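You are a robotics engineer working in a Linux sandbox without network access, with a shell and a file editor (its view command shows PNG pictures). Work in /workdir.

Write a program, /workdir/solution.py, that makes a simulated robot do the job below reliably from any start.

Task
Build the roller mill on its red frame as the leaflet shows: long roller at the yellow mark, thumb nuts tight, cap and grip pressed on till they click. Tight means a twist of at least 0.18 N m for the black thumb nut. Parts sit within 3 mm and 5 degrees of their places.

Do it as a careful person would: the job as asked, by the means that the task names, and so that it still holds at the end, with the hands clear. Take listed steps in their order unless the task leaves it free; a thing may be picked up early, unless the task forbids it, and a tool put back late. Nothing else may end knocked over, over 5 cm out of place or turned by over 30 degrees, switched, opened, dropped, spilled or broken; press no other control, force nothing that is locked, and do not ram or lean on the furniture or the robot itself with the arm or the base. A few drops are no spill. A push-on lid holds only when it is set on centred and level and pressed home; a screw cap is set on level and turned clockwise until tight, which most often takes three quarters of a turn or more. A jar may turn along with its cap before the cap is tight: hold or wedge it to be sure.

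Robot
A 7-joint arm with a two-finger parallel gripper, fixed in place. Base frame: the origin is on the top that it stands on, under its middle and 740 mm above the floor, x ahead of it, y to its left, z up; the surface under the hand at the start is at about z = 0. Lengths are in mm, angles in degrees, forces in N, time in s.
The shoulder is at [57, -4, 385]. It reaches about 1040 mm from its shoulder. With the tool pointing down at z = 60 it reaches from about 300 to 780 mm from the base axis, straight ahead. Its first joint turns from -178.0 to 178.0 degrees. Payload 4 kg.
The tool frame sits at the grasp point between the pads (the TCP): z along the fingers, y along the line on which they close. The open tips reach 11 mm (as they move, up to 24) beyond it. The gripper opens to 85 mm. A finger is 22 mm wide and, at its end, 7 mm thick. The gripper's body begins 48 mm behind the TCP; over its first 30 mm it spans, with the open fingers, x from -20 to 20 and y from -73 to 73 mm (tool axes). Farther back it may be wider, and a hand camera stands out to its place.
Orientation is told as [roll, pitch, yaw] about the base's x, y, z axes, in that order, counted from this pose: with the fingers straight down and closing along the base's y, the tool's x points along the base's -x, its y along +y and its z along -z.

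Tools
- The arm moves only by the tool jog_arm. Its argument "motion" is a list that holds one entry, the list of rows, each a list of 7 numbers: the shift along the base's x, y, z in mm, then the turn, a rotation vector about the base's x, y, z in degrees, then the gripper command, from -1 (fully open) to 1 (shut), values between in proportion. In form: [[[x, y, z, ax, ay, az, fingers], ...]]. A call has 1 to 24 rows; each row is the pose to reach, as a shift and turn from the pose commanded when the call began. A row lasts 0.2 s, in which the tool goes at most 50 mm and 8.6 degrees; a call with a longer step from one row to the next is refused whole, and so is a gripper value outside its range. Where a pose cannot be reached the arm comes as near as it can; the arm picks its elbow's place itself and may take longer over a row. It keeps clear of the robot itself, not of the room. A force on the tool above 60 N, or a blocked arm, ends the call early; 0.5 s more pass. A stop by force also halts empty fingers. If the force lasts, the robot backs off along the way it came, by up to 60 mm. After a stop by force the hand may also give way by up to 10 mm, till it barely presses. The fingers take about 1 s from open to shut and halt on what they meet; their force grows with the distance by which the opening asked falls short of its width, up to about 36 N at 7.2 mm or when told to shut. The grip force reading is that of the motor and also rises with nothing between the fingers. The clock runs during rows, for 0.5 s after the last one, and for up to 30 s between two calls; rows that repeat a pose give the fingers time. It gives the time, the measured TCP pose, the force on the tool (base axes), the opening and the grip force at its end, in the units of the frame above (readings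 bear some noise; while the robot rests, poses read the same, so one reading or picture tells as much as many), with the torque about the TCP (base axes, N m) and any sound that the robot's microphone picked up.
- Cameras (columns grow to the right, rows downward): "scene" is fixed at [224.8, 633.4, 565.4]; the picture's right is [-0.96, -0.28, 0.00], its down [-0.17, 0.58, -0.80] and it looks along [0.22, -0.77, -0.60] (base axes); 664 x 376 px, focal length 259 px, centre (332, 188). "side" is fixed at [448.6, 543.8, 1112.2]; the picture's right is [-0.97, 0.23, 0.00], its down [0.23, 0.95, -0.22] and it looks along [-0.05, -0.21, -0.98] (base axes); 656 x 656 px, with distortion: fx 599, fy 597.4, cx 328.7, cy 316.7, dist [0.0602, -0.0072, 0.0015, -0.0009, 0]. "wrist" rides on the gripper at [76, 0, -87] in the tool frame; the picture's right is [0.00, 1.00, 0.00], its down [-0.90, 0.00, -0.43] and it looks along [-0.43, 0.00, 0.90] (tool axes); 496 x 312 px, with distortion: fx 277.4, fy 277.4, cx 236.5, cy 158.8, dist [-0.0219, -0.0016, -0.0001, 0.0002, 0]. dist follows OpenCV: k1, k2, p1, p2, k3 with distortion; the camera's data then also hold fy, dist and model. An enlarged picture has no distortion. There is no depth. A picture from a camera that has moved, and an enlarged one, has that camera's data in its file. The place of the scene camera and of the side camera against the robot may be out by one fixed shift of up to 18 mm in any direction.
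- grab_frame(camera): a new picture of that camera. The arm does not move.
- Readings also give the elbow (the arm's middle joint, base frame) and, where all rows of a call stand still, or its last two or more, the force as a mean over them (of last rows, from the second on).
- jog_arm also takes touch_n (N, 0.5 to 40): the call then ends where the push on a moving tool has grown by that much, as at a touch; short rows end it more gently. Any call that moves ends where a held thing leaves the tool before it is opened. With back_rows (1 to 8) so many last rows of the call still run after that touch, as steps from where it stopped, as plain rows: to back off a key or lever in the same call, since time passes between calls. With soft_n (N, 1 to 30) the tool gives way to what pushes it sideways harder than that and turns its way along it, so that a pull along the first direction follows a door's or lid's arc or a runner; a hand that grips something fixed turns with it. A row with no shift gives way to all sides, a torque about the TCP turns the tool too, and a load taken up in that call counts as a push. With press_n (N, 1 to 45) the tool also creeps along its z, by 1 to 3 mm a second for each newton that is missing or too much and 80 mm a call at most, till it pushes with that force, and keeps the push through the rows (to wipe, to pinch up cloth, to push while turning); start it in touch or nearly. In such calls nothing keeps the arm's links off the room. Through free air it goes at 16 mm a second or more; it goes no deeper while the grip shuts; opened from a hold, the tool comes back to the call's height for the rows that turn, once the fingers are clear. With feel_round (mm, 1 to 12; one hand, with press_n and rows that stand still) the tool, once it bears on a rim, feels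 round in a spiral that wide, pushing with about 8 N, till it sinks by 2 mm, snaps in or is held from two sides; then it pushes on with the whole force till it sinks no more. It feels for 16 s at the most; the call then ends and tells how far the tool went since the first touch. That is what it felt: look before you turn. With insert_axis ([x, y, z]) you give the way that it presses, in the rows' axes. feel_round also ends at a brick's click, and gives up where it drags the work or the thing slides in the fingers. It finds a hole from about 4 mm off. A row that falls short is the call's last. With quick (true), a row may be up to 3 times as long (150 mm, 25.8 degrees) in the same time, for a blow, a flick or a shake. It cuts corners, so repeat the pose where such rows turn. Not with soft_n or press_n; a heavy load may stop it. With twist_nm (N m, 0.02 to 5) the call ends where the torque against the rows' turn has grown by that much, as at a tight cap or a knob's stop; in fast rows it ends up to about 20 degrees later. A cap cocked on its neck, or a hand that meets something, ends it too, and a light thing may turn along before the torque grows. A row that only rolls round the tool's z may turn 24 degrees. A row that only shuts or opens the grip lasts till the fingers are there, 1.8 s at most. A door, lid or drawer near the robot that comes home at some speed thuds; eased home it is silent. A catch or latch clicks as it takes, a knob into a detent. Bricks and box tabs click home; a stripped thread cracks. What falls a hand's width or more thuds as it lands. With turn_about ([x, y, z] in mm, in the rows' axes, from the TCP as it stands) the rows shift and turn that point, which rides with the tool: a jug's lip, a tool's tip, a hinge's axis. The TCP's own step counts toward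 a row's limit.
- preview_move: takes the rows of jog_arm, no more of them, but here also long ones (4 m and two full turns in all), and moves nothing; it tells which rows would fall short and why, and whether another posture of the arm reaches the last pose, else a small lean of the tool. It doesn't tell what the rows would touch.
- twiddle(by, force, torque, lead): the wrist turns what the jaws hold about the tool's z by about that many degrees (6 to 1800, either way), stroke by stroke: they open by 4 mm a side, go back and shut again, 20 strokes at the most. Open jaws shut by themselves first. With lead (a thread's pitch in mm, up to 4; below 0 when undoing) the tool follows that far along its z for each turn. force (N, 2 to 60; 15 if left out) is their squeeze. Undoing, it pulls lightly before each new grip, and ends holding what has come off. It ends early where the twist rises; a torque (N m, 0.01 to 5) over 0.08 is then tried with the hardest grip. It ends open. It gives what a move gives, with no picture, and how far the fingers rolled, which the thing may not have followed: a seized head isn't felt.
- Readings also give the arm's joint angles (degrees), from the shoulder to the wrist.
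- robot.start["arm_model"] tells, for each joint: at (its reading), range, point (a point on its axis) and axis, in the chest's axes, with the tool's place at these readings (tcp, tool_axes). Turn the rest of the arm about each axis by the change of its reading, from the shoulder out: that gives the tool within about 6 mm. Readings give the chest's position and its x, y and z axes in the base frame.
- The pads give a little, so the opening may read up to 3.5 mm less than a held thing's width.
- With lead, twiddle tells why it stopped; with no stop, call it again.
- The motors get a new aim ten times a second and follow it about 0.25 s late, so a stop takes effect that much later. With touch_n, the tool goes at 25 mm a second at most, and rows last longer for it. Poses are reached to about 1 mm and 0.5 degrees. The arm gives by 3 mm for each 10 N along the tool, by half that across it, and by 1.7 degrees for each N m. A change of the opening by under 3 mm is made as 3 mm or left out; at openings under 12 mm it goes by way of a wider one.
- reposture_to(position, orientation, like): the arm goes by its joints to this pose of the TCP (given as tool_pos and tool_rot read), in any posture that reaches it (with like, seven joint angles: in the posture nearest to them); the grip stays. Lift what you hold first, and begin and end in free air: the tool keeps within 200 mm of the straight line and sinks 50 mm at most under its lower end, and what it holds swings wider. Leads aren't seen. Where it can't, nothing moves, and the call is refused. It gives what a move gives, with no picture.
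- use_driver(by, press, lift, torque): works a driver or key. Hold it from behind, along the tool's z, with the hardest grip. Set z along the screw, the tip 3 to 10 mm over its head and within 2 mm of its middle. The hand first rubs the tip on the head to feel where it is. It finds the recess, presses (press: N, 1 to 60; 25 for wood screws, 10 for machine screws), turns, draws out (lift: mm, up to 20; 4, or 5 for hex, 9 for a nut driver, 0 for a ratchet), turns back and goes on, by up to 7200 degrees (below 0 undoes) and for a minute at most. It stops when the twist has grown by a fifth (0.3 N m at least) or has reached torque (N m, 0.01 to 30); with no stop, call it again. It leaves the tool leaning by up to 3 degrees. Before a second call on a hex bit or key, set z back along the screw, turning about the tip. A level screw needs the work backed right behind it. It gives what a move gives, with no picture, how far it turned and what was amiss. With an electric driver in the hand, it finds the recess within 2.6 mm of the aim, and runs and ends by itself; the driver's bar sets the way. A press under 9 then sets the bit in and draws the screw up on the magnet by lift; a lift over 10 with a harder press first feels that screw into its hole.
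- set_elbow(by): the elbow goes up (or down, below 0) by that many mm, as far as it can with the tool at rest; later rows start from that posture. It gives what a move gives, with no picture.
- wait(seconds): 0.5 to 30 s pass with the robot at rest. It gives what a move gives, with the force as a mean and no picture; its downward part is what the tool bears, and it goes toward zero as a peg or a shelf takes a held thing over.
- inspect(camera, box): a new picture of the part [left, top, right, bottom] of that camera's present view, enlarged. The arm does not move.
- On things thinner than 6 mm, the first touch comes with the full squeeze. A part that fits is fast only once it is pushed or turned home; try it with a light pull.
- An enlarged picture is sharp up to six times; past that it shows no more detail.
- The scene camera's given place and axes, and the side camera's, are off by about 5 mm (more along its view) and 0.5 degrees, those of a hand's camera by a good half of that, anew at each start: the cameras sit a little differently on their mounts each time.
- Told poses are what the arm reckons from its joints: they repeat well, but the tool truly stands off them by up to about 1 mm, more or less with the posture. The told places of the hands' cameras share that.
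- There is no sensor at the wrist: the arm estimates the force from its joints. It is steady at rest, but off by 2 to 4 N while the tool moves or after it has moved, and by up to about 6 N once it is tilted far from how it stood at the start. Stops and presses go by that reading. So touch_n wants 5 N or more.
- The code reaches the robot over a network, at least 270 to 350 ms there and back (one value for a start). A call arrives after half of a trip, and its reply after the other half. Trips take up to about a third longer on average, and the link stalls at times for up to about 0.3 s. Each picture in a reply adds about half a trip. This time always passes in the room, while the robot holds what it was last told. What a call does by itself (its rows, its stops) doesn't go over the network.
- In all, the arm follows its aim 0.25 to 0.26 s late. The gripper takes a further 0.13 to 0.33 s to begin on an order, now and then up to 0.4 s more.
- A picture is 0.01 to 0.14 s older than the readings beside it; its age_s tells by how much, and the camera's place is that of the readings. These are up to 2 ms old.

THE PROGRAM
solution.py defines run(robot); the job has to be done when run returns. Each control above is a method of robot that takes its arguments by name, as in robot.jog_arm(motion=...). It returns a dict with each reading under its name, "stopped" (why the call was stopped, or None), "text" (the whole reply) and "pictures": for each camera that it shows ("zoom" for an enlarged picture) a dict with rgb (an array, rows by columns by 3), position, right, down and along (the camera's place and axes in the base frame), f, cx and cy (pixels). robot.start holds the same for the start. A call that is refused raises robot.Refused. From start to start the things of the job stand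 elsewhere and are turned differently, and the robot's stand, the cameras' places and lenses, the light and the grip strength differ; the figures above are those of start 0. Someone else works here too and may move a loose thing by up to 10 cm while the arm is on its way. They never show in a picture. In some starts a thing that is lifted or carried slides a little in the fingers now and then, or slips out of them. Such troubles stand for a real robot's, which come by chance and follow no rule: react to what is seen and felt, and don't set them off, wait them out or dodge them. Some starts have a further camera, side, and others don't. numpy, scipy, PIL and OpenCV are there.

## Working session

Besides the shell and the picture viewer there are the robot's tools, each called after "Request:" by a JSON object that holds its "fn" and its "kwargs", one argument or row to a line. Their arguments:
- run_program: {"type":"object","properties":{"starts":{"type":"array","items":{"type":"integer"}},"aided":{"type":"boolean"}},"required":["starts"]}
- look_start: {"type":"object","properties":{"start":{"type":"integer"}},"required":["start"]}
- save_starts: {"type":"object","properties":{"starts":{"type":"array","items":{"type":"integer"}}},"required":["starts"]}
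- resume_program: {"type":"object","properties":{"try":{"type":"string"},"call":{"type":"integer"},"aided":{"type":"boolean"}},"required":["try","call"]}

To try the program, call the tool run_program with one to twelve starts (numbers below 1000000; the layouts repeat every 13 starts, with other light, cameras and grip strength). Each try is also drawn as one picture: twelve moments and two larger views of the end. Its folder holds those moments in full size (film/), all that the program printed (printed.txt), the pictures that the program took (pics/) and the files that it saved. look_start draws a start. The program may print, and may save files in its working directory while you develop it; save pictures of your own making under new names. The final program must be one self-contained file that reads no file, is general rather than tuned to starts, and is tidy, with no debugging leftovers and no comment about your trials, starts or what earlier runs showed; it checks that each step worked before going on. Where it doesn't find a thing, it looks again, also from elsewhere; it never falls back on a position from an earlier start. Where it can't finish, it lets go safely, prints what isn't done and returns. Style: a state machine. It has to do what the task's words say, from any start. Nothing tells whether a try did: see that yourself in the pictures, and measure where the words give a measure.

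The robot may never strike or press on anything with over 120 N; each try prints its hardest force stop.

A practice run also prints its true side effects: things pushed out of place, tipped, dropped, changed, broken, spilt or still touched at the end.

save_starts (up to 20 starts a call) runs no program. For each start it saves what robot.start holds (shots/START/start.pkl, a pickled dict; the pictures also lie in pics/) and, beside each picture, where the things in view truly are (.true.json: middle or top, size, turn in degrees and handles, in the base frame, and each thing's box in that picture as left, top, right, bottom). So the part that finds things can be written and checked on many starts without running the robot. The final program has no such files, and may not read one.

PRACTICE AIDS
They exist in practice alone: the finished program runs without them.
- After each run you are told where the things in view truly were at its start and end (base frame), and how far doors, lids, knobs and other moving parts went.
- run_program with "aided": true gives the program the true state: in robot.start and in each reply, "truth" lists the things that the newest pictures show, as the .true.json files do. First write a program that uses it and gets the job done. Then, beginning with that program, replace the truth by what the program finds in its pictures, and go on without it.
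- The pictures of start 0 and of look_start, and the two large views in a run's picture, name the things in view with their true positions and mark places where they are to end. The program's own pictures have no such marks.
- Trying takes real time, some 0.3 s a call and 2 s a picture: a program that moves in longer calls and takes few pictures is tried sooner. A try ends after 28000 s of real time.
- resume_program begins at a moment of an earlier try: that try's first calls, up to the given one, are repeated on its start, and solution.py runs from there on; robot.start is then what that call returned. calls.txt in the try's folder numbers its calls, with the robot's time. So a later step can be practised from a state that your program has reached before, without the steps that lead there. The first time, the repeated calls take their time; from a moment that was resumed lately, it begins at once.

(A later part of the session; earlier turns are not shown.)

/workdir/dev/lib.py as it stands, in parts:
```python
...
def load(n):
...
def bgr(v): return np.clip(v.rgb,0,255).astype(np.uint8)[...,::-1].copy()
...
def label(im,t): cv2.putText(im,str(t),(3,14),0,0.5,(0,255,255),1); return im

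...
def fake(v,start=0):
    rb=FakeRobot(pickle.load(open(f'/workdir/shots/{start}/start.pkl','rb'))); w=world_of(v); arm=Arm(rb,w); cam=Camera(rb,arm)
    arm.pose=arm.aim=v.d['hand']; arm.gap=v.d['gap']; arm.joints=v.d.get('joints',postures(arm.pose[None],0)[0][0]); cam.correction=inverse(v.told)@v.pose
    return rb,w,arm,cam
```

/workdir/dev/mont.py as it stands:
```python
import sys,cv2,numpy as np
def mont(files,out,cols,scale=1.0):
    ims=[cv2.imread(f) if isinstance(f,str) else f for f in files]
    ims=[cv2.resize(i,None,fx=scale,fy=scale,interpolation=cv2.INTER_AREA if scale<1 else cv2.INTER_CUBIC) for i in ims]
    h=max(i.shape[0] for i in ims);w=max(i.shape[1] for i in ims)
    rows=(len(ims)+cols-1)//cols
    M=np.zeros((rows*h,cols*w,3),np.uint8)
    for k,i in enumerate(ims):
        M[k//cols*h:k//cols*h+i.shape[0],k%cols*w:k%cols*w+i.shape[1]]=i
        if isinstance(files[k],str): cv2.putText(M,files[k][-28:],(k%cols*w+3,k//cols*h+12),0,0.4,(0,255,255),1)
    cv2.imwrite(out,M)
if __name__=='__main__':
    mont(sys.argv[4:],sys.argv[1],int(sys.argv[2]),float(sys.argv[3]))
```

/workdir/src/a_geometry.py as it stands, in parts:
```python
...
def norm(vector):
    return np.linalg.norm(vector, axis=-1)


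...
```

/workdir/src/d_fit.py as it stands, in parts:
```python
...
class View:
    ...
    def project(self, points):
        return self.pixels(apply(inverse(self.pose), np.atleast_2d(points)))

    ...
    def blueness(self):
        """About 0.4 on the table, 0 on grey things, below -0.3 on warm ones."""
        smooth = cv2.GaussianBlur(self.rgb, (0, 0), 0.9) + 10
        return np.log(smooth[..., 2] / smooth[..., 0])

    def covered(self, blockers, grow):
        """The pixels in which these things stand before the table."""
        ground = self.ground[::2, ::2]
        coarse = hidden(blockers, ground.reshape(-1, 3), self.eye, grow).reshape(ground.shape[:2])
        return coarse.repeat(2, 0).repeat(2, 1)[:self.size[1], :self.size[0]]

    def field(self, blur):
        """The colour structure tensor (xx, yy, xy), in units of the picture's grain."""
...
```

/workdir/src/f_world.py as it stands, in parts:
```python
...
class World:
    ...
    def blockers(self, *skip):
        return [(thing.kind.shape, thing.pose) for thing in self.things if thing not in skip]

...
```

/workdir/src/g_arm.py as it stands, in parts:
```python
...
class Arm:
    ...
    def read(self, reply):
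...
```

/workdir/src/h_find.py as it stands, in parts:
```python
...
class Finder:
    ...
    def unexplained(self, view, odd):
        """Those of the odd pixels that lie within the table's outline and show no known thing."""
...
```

Request:
{"fn": "run_program", "kwargs": {
  "starts": [13,15,17,19]
}}

```text
start 13: the program ran to its end; ended at 1886 s after 721 calls; force stops 0; side effects: none; picture: runs/028_start13/film.png
truly, at the start (base frame, mm): bronze bush middle [414.0, 332.0, 9.0], turned 148.0 degrees; bronze bush middle [415.0, 63.0, 9.0], turned -7.0 degrees; long drive roller middle [679.0, 78.0, 69.0], turned 147.0 degrees; roller washer middle [647.0, 317.0, 39.0], turned -177.0 degrees; spacer tube middle [702.0, 319.0, 65.0], turned -177.0 degrees; cheek panel middle [707.0, 205.0, 65.0], turned -177.0 degrees; roller gear middle [-14.0, 263.0, 10.0], turned -135.0 degrees; bronze bush middle [472.0, 323.0, 9.0], turned -22.0 degrees; bronze bush middle [269.0, 394.0, 9.0], turned 139.0 degrees; short idler roller middle [579.0, 137.0, 60.0], turned 40.0 degrees; roller washer middle [649.0, 262.0, 39.0], turned -177.0 degrees; spacer tube middle [704.0, 265.0, 65.0], turned -177.0 degrees; cheek panel middle [657.0, 202.0, 65.0], turned -177.0 degrees; roller gear middle [150.0, 95.0, 10.0], turned 156.0 degrees; bearing plate middle [300.0, 48.0, 6.0], turned 174.0 degrees; crank arm middle [-126.0, 186.0, 18.0], turned -152.0 degrees
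truly, at the end (base frame, mm): bronze bush middle [357.0, 170.0, 29.0], turned 89.0 degrees; bronze bush middle [323.0, 170.0, 115.0], turned -167.0 degrees; long drive roller middle [357.0, 170.0, 93.0], turned -175.0 degrees; roller washer middle [323.0, 170.0, 101.0], turned 153.0 degrees; spacer tube middle [274.0, 170.0, 67.0], turned 135.0 degrees; cheek panel middle [299.0, 170.0, 67.0], turned -180.0 degrees; roller gear middle [357.0, 170.0, 134.0], turned 122.0 degrees; bronze bush middle [323.0, 170.0, 29.0], turned -85.0 degrees; bronze bush middle [357.0, 170.0, 115.0], turned 167.0 degrees; short idler roller middle [323.0, 170.0, 84.0], turned 18.0 degrees; roller washer middle [357.0, 169.0, 101.0], turned 155.0 degrees; spacer tube middle [406.0, 170.0, 67.0], turned 151.0 degrees; cheek panel middle [382.0, 170.0, 67.0], turned -180.0 degrees; roller gear middle [323.0, 170.0, 134.0], turned 71.0 degrees; bearing plate middle [339.0, 170.0, 110.0], turned 180.0 degrees; crank arm middle [-245.0, 32.0, 18.0], turned 46.0 degrees
crank: there is no place to put the part down
crank: there is no crank that the hand can take
crank: there is no crank that the hand can take
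crank: there is no crank that the hand can take
Not done: crank, grip, cap

start 15: the program ran to its end; ended at 1744 s after 708 calls; force stops 0; side effects: none; picture: runs/028_start15/film.png
truly, at the start (base frame, mm): bronze bush middle [448.0, 82.0, 9.0], turned -46.0 degrees; bronze bush middle [817.0, 356.0, 9.0], turned -24.0 degrees; long drive roller middle [562.0, 153.0, 69.0], turned 168.0 degrees; roller washer middle [697.0, 260.0, 39.0], turned -159.0 degrees; spacer tube middle [749.0, 280.0, 65.0], turned -159.0 degrees; cheek panel middle [790.0, 172.0, 65.0], turned -159.0 degrees; roller gear middle [257.0, 354.0, 10.0], turned -113.0 degrees; bronze bush middle [387.0, 432.0, 9.0], turned 41.0 degrees; bronze bush middle [476.0, 316.0, 9.0], turned 138.0 degrees; short idler roller middle [481.0, 144.0, 60.0], turned 103.0 degrees; roller washer middle [717.0, 208.0, 39.0], turned -159.0 degrees; spacer tube middle [769.0, 228.0, 65.0], turned -159.0 degrees; cheek panel middle [744.0, 154.0, 65.0], turned -159.0 degrees; roller gear middle [365.0, 49.0, 10.0], turned -31.0 degrees; bearing plate middle [191.0, 107.0, 6.0], turned -163.0 degrees; crank arm middle [-31.0, 285.0, 18.0], turned -90.0 degrees
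truly, at the end (base frame, mm): bronze bush middle [373.0, 220.0, 29.0], turned -153.0 degrees; bronze bush middle [372.0, 220.0, 115.0], turned -101.0 degrees; long drive roller middle [407.0, 220.0, 93.0], turned -178.0 degrees; roller washer middle [407.0, 220.0, 101.0], turned -176.0 degrees; spacer tube middle [456.0, 221.0, 67.0], turned 180.0 degrees; cheek panel middle [348.0, 220.0, 67.0], turned 0.0 degrees; roller gear middle [372.0, 220.0, 134.0], turned -102.0 degrees; bronze bush middle [407.0, 220.0, 115.0], turned 4.0 degrees; bronze bush middle [407.0, 220.0, 29.0], turned 107.0 degrees; short idler roller middle [372.0, 220.0, 84.0], turned 133.0 degrees; roller washer middle [373.0, 220.0, 101.0], turned -167.0 degrees; spacer tube middle [324.0, 220.0, 67.0], turned 150.0 degrees; cheek panel middle [432.0, 220.0, 67.0], turned -180.0 degrees; roller gear middle [407.0, 220.0, 134.0], turned -2.0 degrees; bearing plate middle [390.0, 220.0, 110.0], turned 180.0 degrees; crank arm middle [424.0, 250.0, 161.0], turned 61.0 degrees
The mill is built.

start 17: the program ran to its end; ended at 1915 s after 839 calls; force stops 0; side effects: none; picture: runs/028_start17/film.png
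truly, at the start (base frame, mm): bronze bush middle [354.0, 487.0, 9.0], turned -174.0 degrees; bronze bush middle [503.0, 184.0, 9.0], turned 57.0 degrees; long drive roller middle [665.0, 167.0, 69.0], turned 113.0 degrees; roller washer middle [653.0, 375.0, 39.0], turned -178.0 degrees; spacer tube middle [708.0, 377.0, 65.0], turned -178.0 degrees; cheek panel middle [712.0, 262.0, 65.0], turned -178.0 degrees; roller gear middle [1.0, 286.0, 10.0], turned -157.0 degrees; bronze bush middle [506.0, 452.0, 9.0], turned -130.0 degrees; bronze bush middle [417.0, 126.0, 9.0], turned -139.0 degrees; short idler roller middle [568.0, 132.0, 60.0], turned 22.0 degrees; roller washer middle [655.0, 320.0, 39.0], turned -178.0 degrees; spacer tube middle [710.0, 322.0, 65.0], turned -178.0 degrees; cheek panel middle [662.0, 260.0, 65.0], turned -178.0 degrees; roller gear middle [173.0, 353.0, 10.0], turned 4.0 degrees; bearing plate middle [177.0, 119.0, 6.0], turned -178.0 degrees; crank arm middle [54.0, 429.0, 18.0], turned 97.0 degrees
truly, at the end (base frame, mm): bronze bush middle [357.0, 270.0, 115.0], turned 175.0 degrees; bronze bush middle [323.0, 270.0, 29.0], turned 102.0 degrees; long drive roller middle [357.0, 270.0, 93.0], turned 123.0 degrees; roller washer middle [323.0, 270.0, 101.0], turned -160.0 degrees; spacer tube middle [274.0, 270.0, 67.0], turned 119.0 degrees; cheek panel middle [298.0, 270.0, 67.0], turned -180.0 degrees; roller gear middle [323.0, 270.0, 134.0], turned 109.0 degrees; bronze bush middle [323.0, 270.0, 115.0], turned -159.0 degrees; bronze bush middle [357.0, 269.0, 29.0], turned -115.0 degrees; short idler roller middle [323.0, 270.0, 84.0], turned 50.0 degrees; roller washer middle [357.0, 270.0, 101.0], turned -177.0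 degrees; spacer tube middle [406.0, 270.0, 67.0], turned 179.0 degrees; cheek panel middle [382.0, 270.0, 67.0], turned 180.0 degrees; roller gear middle [357.0, 270.0, 134.0], turned -124.0 degrees; bearing plate middle [340.0, 270.0, 110.0], turned -180.0 degrees; crank arm middle [374.0, 300.0, 161.0], turned 61.0 degrees
bush at the other side: the bush is no longer there
cheek panel at the other side: the cheek panel at the other side does not sit in its place
bearing plate: the bearing plate is no longer there
The mill is built.

start 19: the program ran to its end; ended at 2119 s after 880 calls; force stops 0; side effects: none; picture: runs/028_start19/film.png
truly, at the start (base frame, mm): bronze bush middle [514.0, 427.0, 10.0], turned 12.0 degrees; bronze bush middle [519.0, 322.0, 9.0], turned 130.0 degrees; long drive roller middle [621.0, 95.0, 69.0], turned -161.0 degrees; roller washer middle [729.0, 309.0, 39.0], turned 165.0 degrees; spacer tube middle [782.0, 294.0, 65.0], turned 165.0 degrees; cheek panel middle [752.0, 183.0, 65.0], turned 165.0 degrees; roller gear middle [479.0, 384.0, 10.0], turned 106.0 degrees; bronze bush middle [688.0, 110.0, 9.0], turned 96.0 degrees; bronze bush middle [489.0, 133.0, 9.0], turned -124.0 degrees; short idler roller middle [588.0, 91.0, 16.0], turned -11.0 degrees; roller washer middle [715.0, 256.0, 39.0], turned 165.0 degrees; spacer tube middle [768.0, 241.0, 65.0], turned 165.0 degrees; cheek panel middle [704.0, 197.0, 65.0], turned 165.0 degrees; roller gear middle [251.0, 291.0, 10.0], turned 96.0 degrees; bearing plate middle [183.0, 128.0, 6.0], turned -6.0 degrees; crank arm middle [85.0, 272.0, 18.0], turned 65.0 degrees
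truly, at the end (base frame, mm): bronze bush middle [373.0, 220.0, 115.0], turned -96.0 degrees; bronze bush middle [373.0, 220.0, 29.0], turned 86.0 degrees; long drive roller middle [406.0, 220.0, 93.0], turned -120.0 degrees; roller washer middle [373.0, 220.0, 101.0], turned 156.0 degrees; spacer tube middle [324.0, 220.0, 67.0], turned 133.0 degrees; cheek panel middle [349.0, 220.0, 67.0], turned -180.0 degrees; roller gear middle [373.0, 220.0, 134.0], turned 80.0 degrees; bronze bush middle [406.0, 220.0, 115.0], turned 122.0 degrees; bronze bush middle [407.0, 219.0, 29.0], turned -114.0 degrees; short idler roller middle [373.0, 220.0, 84.0], turned 19.0 degrees; roller washer middle [406.0, 220.0, 101.0], turned -150.0 degrees; spacer tube middle [455.0, 220.0, 67.0], turned 134.0 degrees; cheek panel middle [431.0, 220.0, 67.0], turned 180.0 degrees; roller gear middle [406.0, 221.0, 134.0], turned 58.0 degrees; bearing plate middle [390.0, 220.0, 110.0], turned 0.0 degrees; crank arm middle [423.0, 250.0, 161.0], turned 61.0 degrees
gear on the long roller: the hand was stopped on its way
grip: the arm was stopped on its way
The mill is built.
```

```bash
cd /workdir; sed -n '/STATE PLAN gear on the short/,$p' runs/028_start13/log.txt | grep -v "identify" | awk '/plan crank/{f=1} f' | cut -c1-200 | head -60; echo; for s in 17 19; do echo == $s; grep -B14 -A3 TROUBLE runs/028_start$s/log.txt | cut -c1-210; done
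```

```text
[639]   plan crank [-125.33  186.15   17.97] tilt 0.0 lean 7.5 stage Care(wary=0.0, room=0.8, air=7, drops=(0, 1, 2.5, 4))
[639] STATE TAKE crank
[641]    read 1692.8 [322.9 169.7 211.6] F [ 0.7  0.  -3.7] gap 21.3  
[647]   travel 3 legs to [-156.62  171.4    85.8 ] [ 94.44  87.93 -90.   131.62  81.11  90.14 -78.3 ] [[422.0, 269.0, 272.0], [-157.0, 216.0, 196.0]]
[648]    read 1700.8 [421.7 268.7 271. ] F [ 0.3  0.  -1.8] gap 21.3  
[648]    read 1703.7 [ 72.3 290.7 182.7] F [ 1.9  1.6 -3.4] gap 21.3  
[649]    read 1706.6 [-157.2  216.1  195.6] F [ 1.7  1.5 -2.6] gap 21.3  
[649]    read 1708.8 [-156.3  171.4   85.6] F [ 0.7  2.6 -0.9] gap 21.3  
[650]    read 1710.4 [-156.3  171.8   85.9] F [ 0.6  2.6 -0.9] gap 21.3  
[650]   refit 184 crank match 0.65 by [-0.37  0.3   0.04] [ 0.   -0.   -0.23]
[650]    read 1712.1 [-157.4  171.3   85.6] F [ 0.8  1.8 -1.4] gap 21.3  
[651]    read 1715.3 [-156.9  172.    37.8] F [ 1.3  0.4 -0.1] gap 21.3  
[652]    read 1717.6 [-156.9  171.9   37.9] F [1.4 0.3 0. ] gap 8.0  
[652]    read 1719.7 [-157.2  171.9   62.3] F [ 1.7  0.6 -4.2] gap 8.0  
[653]    read 1721.1 [-157.1  171.9   61.8] F [ 1.6  0.5 -4.2] gap 8.0  
[653]   load 185 crank match 0.65 by [ 0.32 -0.09 -0.1 ] [0.05 0.3  0.21] gap 8.0 F -4.2
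[653] STATE PUT_DOWN crank
[653]   no route to [271.08 356.08  67.73] [ 56.76  49.27   0.   105.85  -6.52  32.04 -20.8 ]
[654]   no route to [253.75 352.04  67.73] [ 61.1   48.84   0.   107.33  -0.18  31.63  -0.72]
[654]   no route to [288.1  350.93  67.73] [ 52.44  48.79   0.   107.49 -12.69  29.13 -40.84]
[654]   no route to [240.78 339.87  67.73] [ 64.7   47.66   0.   111.6    7.21  27.96  18.93]
[655]   no route to [300.27 337.96  67.73] [ 48.89  47.59   0.   111.87 -19.63  23.32 -60.44]
[655]   no route to [235.62 322.84  67.73] [ 66.74  46.17   0.   117.71  17.24  21.64  37.14]
[656]   no route to [304.32 320.63  67.73] [ 46.96  46.1    0.   118.04 -29.11  15.5  -78.68]
[656]   no route to [239.67 305.52  67.73] [ 44.92  49.13 -30.   124.24  70.86  31.94  16.49]
[657]   no route to [251.84 292.55  73.73] [ 41.16  47.31 -30.   129.42  84.01  28.57  36.25]
[657]   no route to [286.19 291.44  67.73] [ 29.42  48.42 -30.   129.59  95.59  20.51  96.83]
[658]   no route to [268.87 287.39  85.73] [ 35.23  44.75 -30.   131.47  89.35  24.    66.29]
[658]   no route to [585.01  88.77  67.73] [ 8.93 58.63  0.   78.31 -1.49 50.79 -7.69]
[659]   no route to [567.98  93.93  67.73] [11.95 57.    0.   82.7   3.32 47.75 15.87]
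[659]   no route to [597.17  75.8   67.73] [  5.48  58.85   0.    77.71  -5.85  49.98 -31.25]
[659]   no route to [550.66  89.88  67.73] [13.88 54.52  0.   89.63  8.54 41.55 39.66]
[660]   no route to [601.22  58.48  67.73] [  2.27  57.6    0.    81.07  -9.67  45.43 -55.01]
[660]   no route to [537.69  77.71  67.73] [14.08 51.93  0.   97.29 13.85 33.41 64.38]
[661]   no route to [340.49 351.48  67.73] [52.17 51.86  0.   97.5   1.79 38.37  6.56]
[661]   no route to [357.81 355.53  67.73] [ 48.44  52.74   0.    94.83  -3.76  39.91 -15.19]
[661]   no route to [327.52 339.31  67.73] [ 54.98  50.16   0.   102.88   8.17  33.6   28.17]
[662]   no route to [374.84 350.38  67.73] [ 44.5   52.51   0.    95.53  -8.84  37.91 -37.02]
[662]   no route to [387.01 337.4   67.73] [ 41.06  51.24   0.    99.44 -13.72  32.67 -59.06]
[662]   no route to [322.36 322.29  67.73] [ 56.08  48.18   0.   109.69  15.95  26.42  49.57]
[663]   no route to [647.75  51.18  67.73] [ 4.67 64.85  0.   62.2  -0.66 60.73 -4.09]
[663]   no route to [630.72  56.33  67.73] [ 7.28 62.52  0.   68.12  3.66 56.59 20.72]
[663]   no route to [659.91  38.2   67.73] [  1.57  65.46   0.    60.69  -4.62  60.62 -28.85]
[664]   no route to [613.4   52.28  67.73] [ 8.79 59.3   0.   76.51  8.06 49.33 45.89]
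[664]   no route to [663.96  20.88  67.73] [ -1.41  64.08   0.    64.16  -7.98  56.15 -53.68]
[665]   no route to [600.42  40.12  67.73] [ 8.64 56.14  0.   85.08 11.93 40.52 72.37]
[665] TROUBLE there is no place to put the part down
[665] STATE RECOVER crank
[668]    read 1734.8 [-156.8  171.6   76.5] F [ 0.7 -0.1 -4.3] gap 8.0  
[669]    read 1736.4 [-157.   171.6   92.2] F [ 1.4 -0.1 -4.8] gap 8.0  
[669]    read 1738.0 [-156.8  171.6  106.8] F [ 0.5 -0.3 -5.2] gap 8.0  
[670]    read 1739.7 [-157.2  171.2  122. ] F [ 1.4  0.3 -6.1] gap 8.0  
[670]    read 1741.4 [-157.   171.6  136.5] F [ 1.   0.5 -4.5] gap 8.0  
[671]    read 1743.0 [-157.2  171.7  151.7] F [ 1.6  0.2 -4.5] gap 8.0  
[671]    read 1744.7 [-157.2  171.6  166.9] F [ 0.1  1.  -5.6] gap 8.0  
[672]    read 1746.3 [-156.9  171.5  182. ] F [ 0.5  0.7 -5.3] gap 8.0  
[672]    read 1748.0 [-157.8  172.1  197.4] F [ 0.2 -0.1 -4.9] gap 8.0  
[673]    read 1749.6 [-157.1  171.7  212.4] F [ 0.1  0.9 -4.9] gap 8.0  
[673]    read 1751.2 [-157.   172.4  226.6] F [ 0.6  0.9 -5. ] gap 8.0  
[674]    read 1752.9 [-156.7  171.9  242.3] F [ 0.7  0.6 -6.3] gap 8.0  

== 17
[123] STATE CHECK bush at the marked side
[124]    read 240.1 [357.1 270.3 103.5] F [ 0.2 -0.2 -2.2] gap 32.1  
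[124]   check 72 bush match 0.71 by [-0.03  0.61  0.36] [ 0.03 -0.06 -0.  ]
[124] STATE PLAN bush at the marked side
[124]   plan bush [503.08 184.45   8.98] tilt 0.0 lean 0.0 direct Care(wary=6, room=0.8, air=18.0, drops=(0, 1))
[124] STATE TAKE bush at the other side
[125]    read 242.4 [357.1 270.3 103.5] F [ 0.5  0.1 -2.2] gap 34.9  
[125]   travel 3 legs to [503.08 184.45  83.17] [22.6  48.9   0.   99.9  -0.   31.19 -7.6 ] [[357.0, 225.0, 134.0], [458.0, 184.0, 113.0]]
[125]    read 243.9 [357.7 224.7 133.7] F [-1.2  0.7 -0.5] gap 34.9  
[126]    read 247.0 [458.5 184.4 113.5] F [-2.3  0.2 -0.2] gap 34.9  
[126]    read 248.4 [503.2 184.1  82.5] F [-1.6 -0.1 -0.3] gap 34.9  
[126]    read 249.7 [503.1 184.   83.3] F [-1.4 -0.2 -0.3] gap 34.9  
[127]   upended 0.04 as it is 0.05
[127]   refit 73 bush match 0.05 by [-3.16  0.25 -0.  ] [-0.  0.  0.]
[127] TROUBLE the bush is no longer there
[127] STATE RECOVER bush at the other side
[127]    read 251.9 [503.2 184.   97.8] F [-1.  -0.5 -1.5] gap 34.9  
[127] STATE FIND_PARTS bush at the other side
--
[177]    read 396.6 [298.8 269.9 149.6] F [ 0.   0.2 -2.4] gap 60.1  
[177] STATE CHECK cheek panel at the other side
[177]    read 397.9 [298.7 269.8 149.6] F [ 0.1  0.2 -2.4] gap 60.1  
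[178]   check 96 cheek panel match 0.94 by [-2.29  0.28 -0.68] [-0.03 -3.19 -0.03]
[178]   travel 1 legs to [296.6  276.01 207.05] [ 49.4   24.52   0.   118.55  -0.    36.93  70.6 ] []
[179]    read 405.6 [296.5 275.8 206.7] F [-1.7  0.2 -1.1] gap 60.1  
[179]    read 406.9 [296.5 275.8 206.6] F [-1.7  0.2 -1.2] gap 60.1  
[180]   mill 97 match 0.67 by [-0.32  0.4  -0.54] 0.09 z -0.44
[180]   check 98 cheek panel match 0.68 by [-2.04 -0.42 -0.14] [ 0.09 -3.58 -0.25]
[180]   travel 1 legs to [304.98 269.59 206.52] [ 47.74  24.65   0.   118.45  -0.    36.9  -47.74] []
[181]    read 415.1 [305.2 269.5 206.4] F [-0.5 -0.7 -0.1] gap 60.1  
[182]    read 416.4 [305.2 269.5 206.3] F [-0.5 -0.5 -0.2] gap 60.1  
[182]   mill 99 match 0.78 by [0.23 0.01 0.13] -0.08 z -0.31
[182]   check 100 cheek panel match 0.9 by [-2.19  0.38 -0.21] [ 0.   -2.99 -0.06]
[182] TROUBLE the cheek panel at the other side does not sit in its place
[182] STATE RECOVER cheek panel at the other side
[182] STATE FIND_PARTS cheek panel at the other side
[182] STATE PLAN cheek panel at the other side
--
[319]    read 835.5 [272.9 271.1 234.2] F [-0.7 -0.6 -1.3] gap 68.7  
[319]   travel 1 legs to [706.99 305.57  97.61] [25.28 76.88  0.   26.62 -0.   76.5  66.71] []
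[320]    read 840.8 [509.9 367.6 192. ] F [-1.6 -1.9  0.5] gap 68.7  
[321]    read 845.9 [707.  305.4  97.4] F [-0.6 -0.2 -0.6] gap 68.7  
[321]    read 847.3 [707.  305.5  97.5] F [-0.6 -0.2 -0.8] gap 68.7  
[321]   refit 152 bearing plate match 0.41 by [-1.77 11.61 -0.01] [ 0.   -0.    0.01]
[321] STATE PLAN bearing plate
[322]   plan bearing plate [705.22 317.19  34.02] tilt 0.0 lean 0.0 direct Care(wary=6, room=0.8, air=18.0, drops=(0, 1))
[322] STATE TAKE bearing plate
[322]    read 850.2 [706.9 305.5  97.4] F [-0.6 -0.3 -0.8] gap 63.6  
[322]   travel 1 legs to [705.22 317.19  97.6 ] [26.18 77.95  0.   24.12 -0.   77.93 65.82] []
[323]    read 851.4 [705.4 317.   98. ] F [-0.2 -1.1 -0.7] gap 64.0  
[323]    read 852.7 [705.4 316.8  97.8] F [-0.1 -1.2 -0.7] gap 64.0  
[323]   refit 153 bearing plate match 0.37 by [-0.26  0.74 -0.  ] [-0. -0. -0.]
[323] TROUBLE the bearing plate is no longer there
[323] STATE RECOVER bearing plate
[324]    read 855.0 [705.4 317.3 112.8] F [-0.4 -0.3 -0.2] gap 64.0  
[324]    read 856.7 [705.2 317.5 128.1] F [ 0.1 -1.1 -2.7] gap 64.0  
== 19
[652]   check 191 thumb nut match 0.57 by [ 0.38  0.26 -0.67] [ 0.01 -0.05  0.  ]
[652] STATE PLAN thumb nut at the other side
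[652]   plan gear [249.76 291.24  10.05] tilt 0.0 lean 7.5 direct Care(wary=6, room=0.8, air=18.0, drops=(0, 1))
[652] STATE TAKE gear on the long roller
[653]    read 1639.2 [324.4 219.7 194.2] F [ 1.4  1.1 -3.7] gap 32.5  
[653]   travel 2 legs to [250.7  296.95  81.71] [ 59.64  44.06   0.   117.84   6.3   25.25  15.13] [[268.0, 318.0, 142.0]]
[654]    read 1642.8 [267.9 317.6 142. ] F [ 1.6 -1.3 -0.7] gap 32.5  
[654]    read 1644.3 [250.3 297.1  81.5] F [ 1.4  0.3 -0.3] gap 32.5  
[654]    read 1645.6 [250.5 297.2  81.7] F [ 1.4  0.2 -0.3] gap 32.5  
[655]   refit 192 gear match 0.78 by [1.08 0.51 0.  ] [-0.    0.    0.02]
[655]    read 1647.3 [251.7 297.5  81.8] F [ 0.9  0.1 -0.7] gap 32.5  
[656]    read 1650.5 [250.3 291.4  34.2] F [ 1.1 -0.4  0.6] gap 32.5  
[656]    read 1652.7 [250.3 291.3  34.4] F [ 1.2 -0.3  0.7] gap 18.8  
[657]    read 1655.8 [251.1 290.9  76.4] F [ 1.2  0.7 -3. ] gap 0.0 stopped in row 11: the held thing left the tool; the commanded pose is now the measured one stopped in row 11: the held thing left the tool; t
[657] TROUBLE the hand was stopped on its way
[657] STATE RECOVER gear on the long roller
[658]    read 1657.1 [251.1 290.9  76.1] F [ 1.2  0.7 -3. ] gap 0.0  
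[658]    read 1659.3 [251.1 290.9  76.1] F [ 1.1  0.7 -3. ] gap 32.0  
--
[737]   travel 1 legs to [172.82 391.1   82.3 ] [ 74.01  47.15   0.   106.62   0.23  33.73   0.79] []
[737]    read 1877.7 [173.  391.6  82.1] F [ 0.9  0.8 -3.5] gap 35.6  
[737]    read 1879.0 [173.2 391.4  82.1] F [ 0.9  0.8 -3.4] gap 35.6  
[738]   upended 0.4 as it is 0.71
[738]   refit 219 grip match 0.71 by [-0.16  0.08 -0.05] [-0.    0.    0.01]
[738]    read 1880.6 [173.2 391.4  82.1] F [ 0.9  0.9 -3.5] gap 35.6  
[739]    read 1884.0 [170.3 385.3  34.3] F [ 2.   1.3 -0.4] gap 35.6  
[739]    read 1886.2 [171.3 385.5  34.5] F [ 0.9  0.5 -0.7] gap 22.0  
[740]    read 1888.4 [170.7 384.9  59.1] F [ 0.4  1.2 -4.1] gap 22.0  
[741]    read 1889.7 [170.7 384.8  58.8] F [ 0.4  1.2 -4.1] gap 22.0  
[741]   load 220 grip match 0.62 by [-0.56 -0.01  0.18] [ 0.3   0.17 -0.16] gap 22.0 F -4.1
[741] STATE FIT grip
[741]   travel 1 legs to [445.89 279.47 249.75] [37.23 38.63  0.   81.96  2.15 70.05  4.05] []
[742]    read 1892.4 [296.3 376.1 128.9] F [ 0.8  1.2 -2. ] gap 0.0 the held thing left the tool; the commanded pose is now the measured one 
[742] TROUBLE the arm was stopped on its way
[742] STATE RECOVER grip
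[743]    read 1893.7 [294.4 376.2 127.4] F [ 1.2  1.7 -2. ] gap 0.0  
[743]    read 1895.9 [294.5 376.2 127.3] F [ 1.1  1.7 -1.9] gap 34.8  
```

```bash
cd /workdir; grep -nE "found|refit [0-9]+ bearing|STATE FIND|identify.*bearing" runs/028_start17/log.txt | cut -c1-170 | head -70; sed -n '/no place to put/,$p' runs/028_start13/log.txt | grep -v "identify\|no route" | cut -c1-150 | sed -n 20,60p
```

```text
2:[0] STATE FIND_ROOM bush at the marked side
31:[20] STATE FIND_PARTS bush at the marked side
42:[29] found crank [ 52.77 428.73  18.11] 0.0
45:[35] found short roller [568.13 132.36  59.54] 0.0
47:[37] found gear [172.44 353.76   9.95] 0.0
49:[40] found grip [-36.99 357.57  11.09] 90.0
51:[42] found thumb nut [127.83 460.5    8.04] 0.0
53:[44] found bush [503.08 184.45   8.98] 0.0
55:[46] found thumb nut [113.08 360.02   8.05] 0.0
57:[49] found cap [238.32 382.79   6.72] 0.0
66:[54] found bush [353.91 487.6    9.05] 0.0
68:[56] found bush [506.12 452.58   9.08] 0.0
74:[59] found gear [  1.41 286.52   9.87] 0.0
81:[65] found long roller [665.09 167.68  68.92] 0.0
88:[69] found bush [417.26 126.54   8.96] 0.0
92:[73]   identify 41 [250.27 240.19  24.07] [('bearing plate', 0, 0.16)]
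93:[74]   identify 42 [250.25 300.19  24.09] [('bearing plate', 0, 0.17)]
98:[81]   identify 47 [430.27 240.24  24.08] [('bearing plate', 0, 0.23), ('bearing plate', 0, 0.01)]
99:[82]   identify 48 [430.25 300.24  24.1 ] [('bearing plate', 0, 0.01)]
103:[85]   identify 49 [538.06 236.16  38.  ] [('bearing plate', 0, 0.39), ('bearing plate', 0, 0.03)]
104:[86]   identify 50 [536.26 286.12  38.  ] [('bearing plate', 0, 0.39), ('bearing plate', 0, 0.02)]
105:[87]   identify 51 [534.46 336.09  38.  ] [('bearing plate', 0, 0.33), ('bearing plate', 0, 0.03)]
106:[88]   identify 52 [532.66 386.06  38.  ] [('bearing plate', 0, 0.02)]
107:[89]   identify 53 [598.02 238.31  38.  ] [('bearing plate', 0, 0.4), ('bearing plate', 0, 0.34)]
108:[90]   identify 54 [596.22 288.28  38.  ] [('bearing plate', 0, 0.41), ('bearing plate', 0, 0.34)]
109:[91]   identify 55 [594.42 338.25  38.  ] [('bearing plate', 0, 0.38), ('bearing plate', 0, 0.25)]
110:[92]   identify 56 [592.62 388.22  38.  ] [('bearing plate', 0, 0.41), ('bearing plate', 0, 0.38)]
111:[94]   identify 57 [657.98 240.47  38.  ] [('bearing plate', 0, 0.35)]
112:[95]   identify 58 [656.18 290.44  38.  ] [('bearing plate', 0, 0.45)]
113:[96]   identify 59 [654.38 340.41  38.  ] [('bearing plate', 0, 0.35)]
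114:[97]   identify 60 [652.58 390.37  38.  ] [('bearing plate', 0, 0.38), ('bearing plate', 0, 0.25)]
115:[98]   identify 61 [717.94 242.63  38.  ] [('bearing plate', 0, 0.45), ('bearing plate', 0, 0.15)]
116:[99]   identify 62 [716.14 292.6   38.  ] [('bearing plate', 0, 0.46), ('bearing plate', 0, 0.15)]
117:[101]   identify 63 [714.34 342.56  38.  ] [('bearing plate', 0, 0.47)]
119:[102] found bearing plate [706.2  307.42  34.03] 0.0
123:[104]   refit 65 bearing plate match 0.47 by [ 0.79 -1.84  0.  ] [ 0.    0.   -0.02]
178:[127] STATE FIND_PARTS bush at the other side
184:[131] found bush [423.22 189.19   9.05] 0.0
305:[182] STATE FIND_PARTS cheek panel at the other side
590:[321]   refit 152 bearing plate match 0.41 by [-1.77 11.61 -0.01] [ 0.   -0.    0.01]
598:[323]   refit 153 bearing plate match 0.37 by [-0.26  0.74 -0.  ] [-0. -0. -0.]
610:[326] STATE FIND_PARTS bearing plate
625:[336]   identify 158 [176.27 118.08  10.  ] [('bearing plate', 0, 0.92), ('bearing plate', 0, 0.92)]
626:[336] found bearing plate [177.5  118.47   6.35] 0.0
635:[339]   refit 159 bearing plate match 0.8 by [ 0.89  0.31 -0.08] [-0.   -0.   -0.02]
969:[626] STATE FIND_PARTS grip
1000:[642] STATE FIND_PARTS grip
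[677]    read 1762.7 [-157.2  171.6  331.8] F [ 0.5 -0.4 -5.8] gap 8.0  
[677]    read 1764.4 [-157.   171.5  346.7] F [ 0.6  0.5 -5.6] gap 8.0  
[678]    read 1766.1 [-157.3  171.2  362.3] F [ 0.3  0.5 -5.1] gap 8.0  
[678]    read 1768.2 [-157.3  171.2  362.1] F [ 0.3  0.7 -3.9] gap 21.3  heard: thud
[679]    read 1769.9 [-157.5  171.8  376.8] F [ 1.8 -0.2 -3.5] gap 21.3  
[679]    read 1771.5 [-157.1  172.1  391.9] F [ 1.5 -0.1 -3.2] gap 21.3  
[679]    read 1773.2 [-157.5  172.3  406.8] F [-0.1  0.3 -3.9] gap 21.3  
[680]    read 1774.8 [-157.3  172.   421.8] F [ 0.2  0.5 -3.7] gap 21.3  
[680]    read 1776.5 [-156.9  172.   437.1] F [ 0.8  0.3 -4.1] gap 21.3  
[680]    read 1778.2 [-157.  172.  452.] F [ 1.   0.5 -3.1] gap 21.3  
[681]    read 1779.8 [-157.4  172.   467.1] F [ 1.5  0.6 -3.5] gap 21.3  
[681]    read 1781.5 [-157.1  171.9  481.8] F [ 0.7  0.8 -4.3] gap 21.3  
[681]    read 1783.2 [-156.9  171.4  496.8] F [ 1.   0.8 -4.4] gap 21.3  
[681]    read 1784.8 [-157.   172.   507.7] F [ 0.8  0.5 -3.8] gap 21.3  out of reach, approached as far as the arm can: row 4 (row 4: the arm would m
[682]    read 1785.8 [-157.   172.   507.7] F [ 0.9  0.7 -3.9] gap 21.3  out of reach, approached as far as the arm can: row 1 (row 1: the arm would m
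[682] STATE FIND_PARTS crank
[682] STATE PLAN crank
[826] TROUBLE there is no crank that the hand can take
[826] STATE RECOVER crank
[832]    read 1817.2 [-157.   172.   507.7] F [ 0.8  0.8 -4. ] gap 21.3  
[832]    read 1818.3 [-157.   172.   507.7] F [ 0.6  0.9 -3.8] gap 21.3  out of reach, approached as far as the arm can: row 1 (row 1: the arm would m
[832] STATE FIND_PARTS crank
[832] STATE PLAN crank
[965] TROUBLE there is no crank that the hand can take
[965] STATE RECOVER crank
[970]    read 1849.7 [-157.   172.   507.7] F [ 0.7  0.9 -4. ] gap 21.3  
[970]    read 1850.7 [-157.   172.   507.7] F [ 0.7  0.8 -4. ] gap 21.3  out of reach, approached as far as the arm can: row 1 (row 1: the arm would m
[970] STATE FIND_PARTS crank
[970] STATE PLAN crank
[1110] TROUBLE there is no crank that the hand can take
[1110] STATE FINISH crank
[1115]    read 1882.1 [-157.   172.   507.7] F [ 0.5  0.7 -3.9] gap 21.3  
[1116]    read 1883.1 [-157.   172.   507.7] F [ 0.7  0.7 -4.1] gap 21.3  out of reach, approached as far as the arm can: row 1 (row 1: the arm would 
[1116]    read 1884.2 [-157.   172.   507.7] F [ 0.7  0.8 -3.9] gap 21.3  out of reach, approached as far as the arm can: row 1 (row 1: the arm would 
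[1116]    read 1885.6 [-157.   172.   507.7] F [ 0.7  0.7 -4.1] gap 21.3  
```

```bash
cd /workdir; export OMP_NUM_THREADS=1; cat > dev/y3.py <<'EOF'
exec(open('dev/lib.py').read())
V=load(sys.argv[1]); tgt=eval(sys.argv[2]); lo,hi=eval(sys.argv[3])
ims=[]
for v in V[lo:hi]:
    if v.focal<300:
        rb,w,arm,cam=fake(v,1); f=Finder(rb,w,arm,cam)
        free = ~v.covered(v.hand + w.blockers(), 5) & (norm(v.ground - v.eye) < 1200)
        f.blue=float(np.median(v.blueness[free&(v.blueness>0.2)]))
        tensor = v.field(1.0)
        edgy = cv2.dilate(np.uint8(tensor[..., 0] + tensor[..., 1] > 5), np.ones((5, 5), np.uint8)) > 0
        level = cv2.morphologyEx(cv2.GaussianBlur(v.blueness, (0, 0), 2), cv2.MORPH_CLOSE, np.ones((25, 25), np.uint8))
        odd = edgy & (v.blueness < np.maximum(0.25 * f.blue, np.minimum(level, f.blue) - 0.14))
        u=f.unexplained(v,odd)
        im=bgr(v); im[u]=im[u]*0.5+(0,127,0)
        cv2.circle(im,tuple(int(x) for x in np.clip(v.project(tgt)[0],-999,999)),14,(0,0,255),1)
        ims.append(label(im,v.number))
mont(ims,'view/a.png',4)
EOF
python dev/y3.py 28_17 "[177,119,6]" "16,42"; sed -n 31,92p runs/028_start17/log.txt | grep -v "  read\|found" | cut -c1-150
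```

```text
[20] STATE FIND_PARTS bush at the marked side
[21]   travel 1 legs to [624.38 275.78 357.63] [22.46 39.15  0.   60.18 -7.69 71.26 39.41] []
[23] board tray [0.28, 0.29, 0.39, 0.41, 0.41, 0.42, 0.69, 0.69, 0.91, 0.91, 0.91, 0.91]
[24]   close [625.3  314.34   0.  ] 2.06 [0.9264489956128596, 0.6987782062631631]
[24]   travel 1 legs to [344.38 275.69 357.63] [ 41.09   7.39   0.   109.45  -4.91  51.9   21.56] []
[29]   identify 18 [ 53.33 427.91  10.  ] [('crank', 0, 0.61), ('crank', 0, 0.56), ('long roller', 90, 0.17), ('thumb nut', 90, 0.16), ('thumb nut', 9
[34]   identify 20 [603.91  97.59  10.  ] [('short roller', 0, 0.71), ('thumb nut', 90, 0.41), ('short roller', 90, 0.31), ('long roller', 90, 0.29), 
[35]     ends [0.31658961427061855, 0.7833108354771751]
[37]   identify 23 [174.43 352.9   10.  ] [('gear', 0, 0.85), ('gear', 0, 0.77), ('thumb nut', 0, 0.1), ('thumb nut', 90, 0.08)]
[40]   identify 24 [-37.21 356.95  10.  ] [('grip', 90, 0.78), ('grip', 0, 0.35), ('grip', 90, 0.34), ('bush', 73, 0.29), ('bush', 180, 0.25)]
[42]   identify 25 [125.72 460.96  10.  ] [('thumb nut', 0, 0.66), ('thumb nut', 90, 0.24), ('thumb nut', 90, 0.2), ('gear', 0, 0.07)]
[44]   identify 26 [504.65 182.36  10.  ] [('bush', 0, 0.68), ('bush', 73, 0.26), ('cap', 180, 0.22), ('bush', 180, 0.19), ('bush', 73, 0.17)]
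[46]   identify 27 [111.25 360.18  10.  ] [('thumb nut', 0, 0.68), ('thumb nut', 90, 0.24), ('thumb nut', 90, 0.23), ('gear', 0, 0.07)]
[49]   identify 28 [239.06 382.25  10.  ] [('cap', 0, 0.89), ('bush', 180, 0.28), ('cap', 90, 0.27), ('cap', 90, 0.26), ('bush', 73, 0.19)]
[50]   travel 1 legs to [ -8.76 481.44 366.51] [ 79.56  28.26 -30.    80.15  14.17  75.33  29.83] []
[51]   refit 29 crank match 0.73 by [ 0.62 -0.83 -0.01] [ 0.   -0.   -0.47]
[51]   travel 1 legs to [601.99 396.56 357.63] [32.12 47.94  0.   43.26 -8.99 80.8  48.7 ] []
[54]   identify 31 [351.19 487.51  10.  ] [('bush', 0, 0.76), ('bush', 73, 0.31), ('bush', 180, 0.19), ('gear', 0, 0.08)]
[56]   identify 32 [504.37 452.2   10.  ] [('bush', 0, 0.71), ('bush', 73, 0.17), ('bush', 73, 0.15), ('gear', 0, 0.06)]
[57]   travel 1 legs to [-36.81 300.82 357.63] [ 41.01   5.96 -60.   114.22  -7.6   60.75  82.83] []
[59]   identify 34 [  0.59 286.58  10.  ] [('gear', 0, 0.86), ('gear', 0, 0.78)]
[60]   travel 1 legs to [722.69  -6.31 357.63] [  4.48  49.1    0.    40.93  10.86  84.83 -64.98] []
[64]   identify 36 [651.5  199.76  10.  ] [('long roller', 0, 0.63), ('long roller', 90, 0.19)]
[65]     ends [0.8006920675748035, 0.5335212220206672]
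[65]   identify None [ 586.1  -155.45   10.  ] []
[66]   travel 1 legs to [484.69  84.99 357.63] [ 18.6   15.18   0.    99.4   11.87  59.65 -64.1 ] []
[69]   identify 40 [415.43 127.69  10.  ] [('bush', 0, 0.7), ('bush', 73, 0.19), ('bush', 73, 0.17)]
[70]   travel 1 legs to [347.08 269.4  357.72] [ 50.42   9.29   0.   107.11  11.09  56.38 -55.99] []
[73]   identify 41 [250.27 240.19  24.07] [('bearing plate', 0, 0.16)]
```

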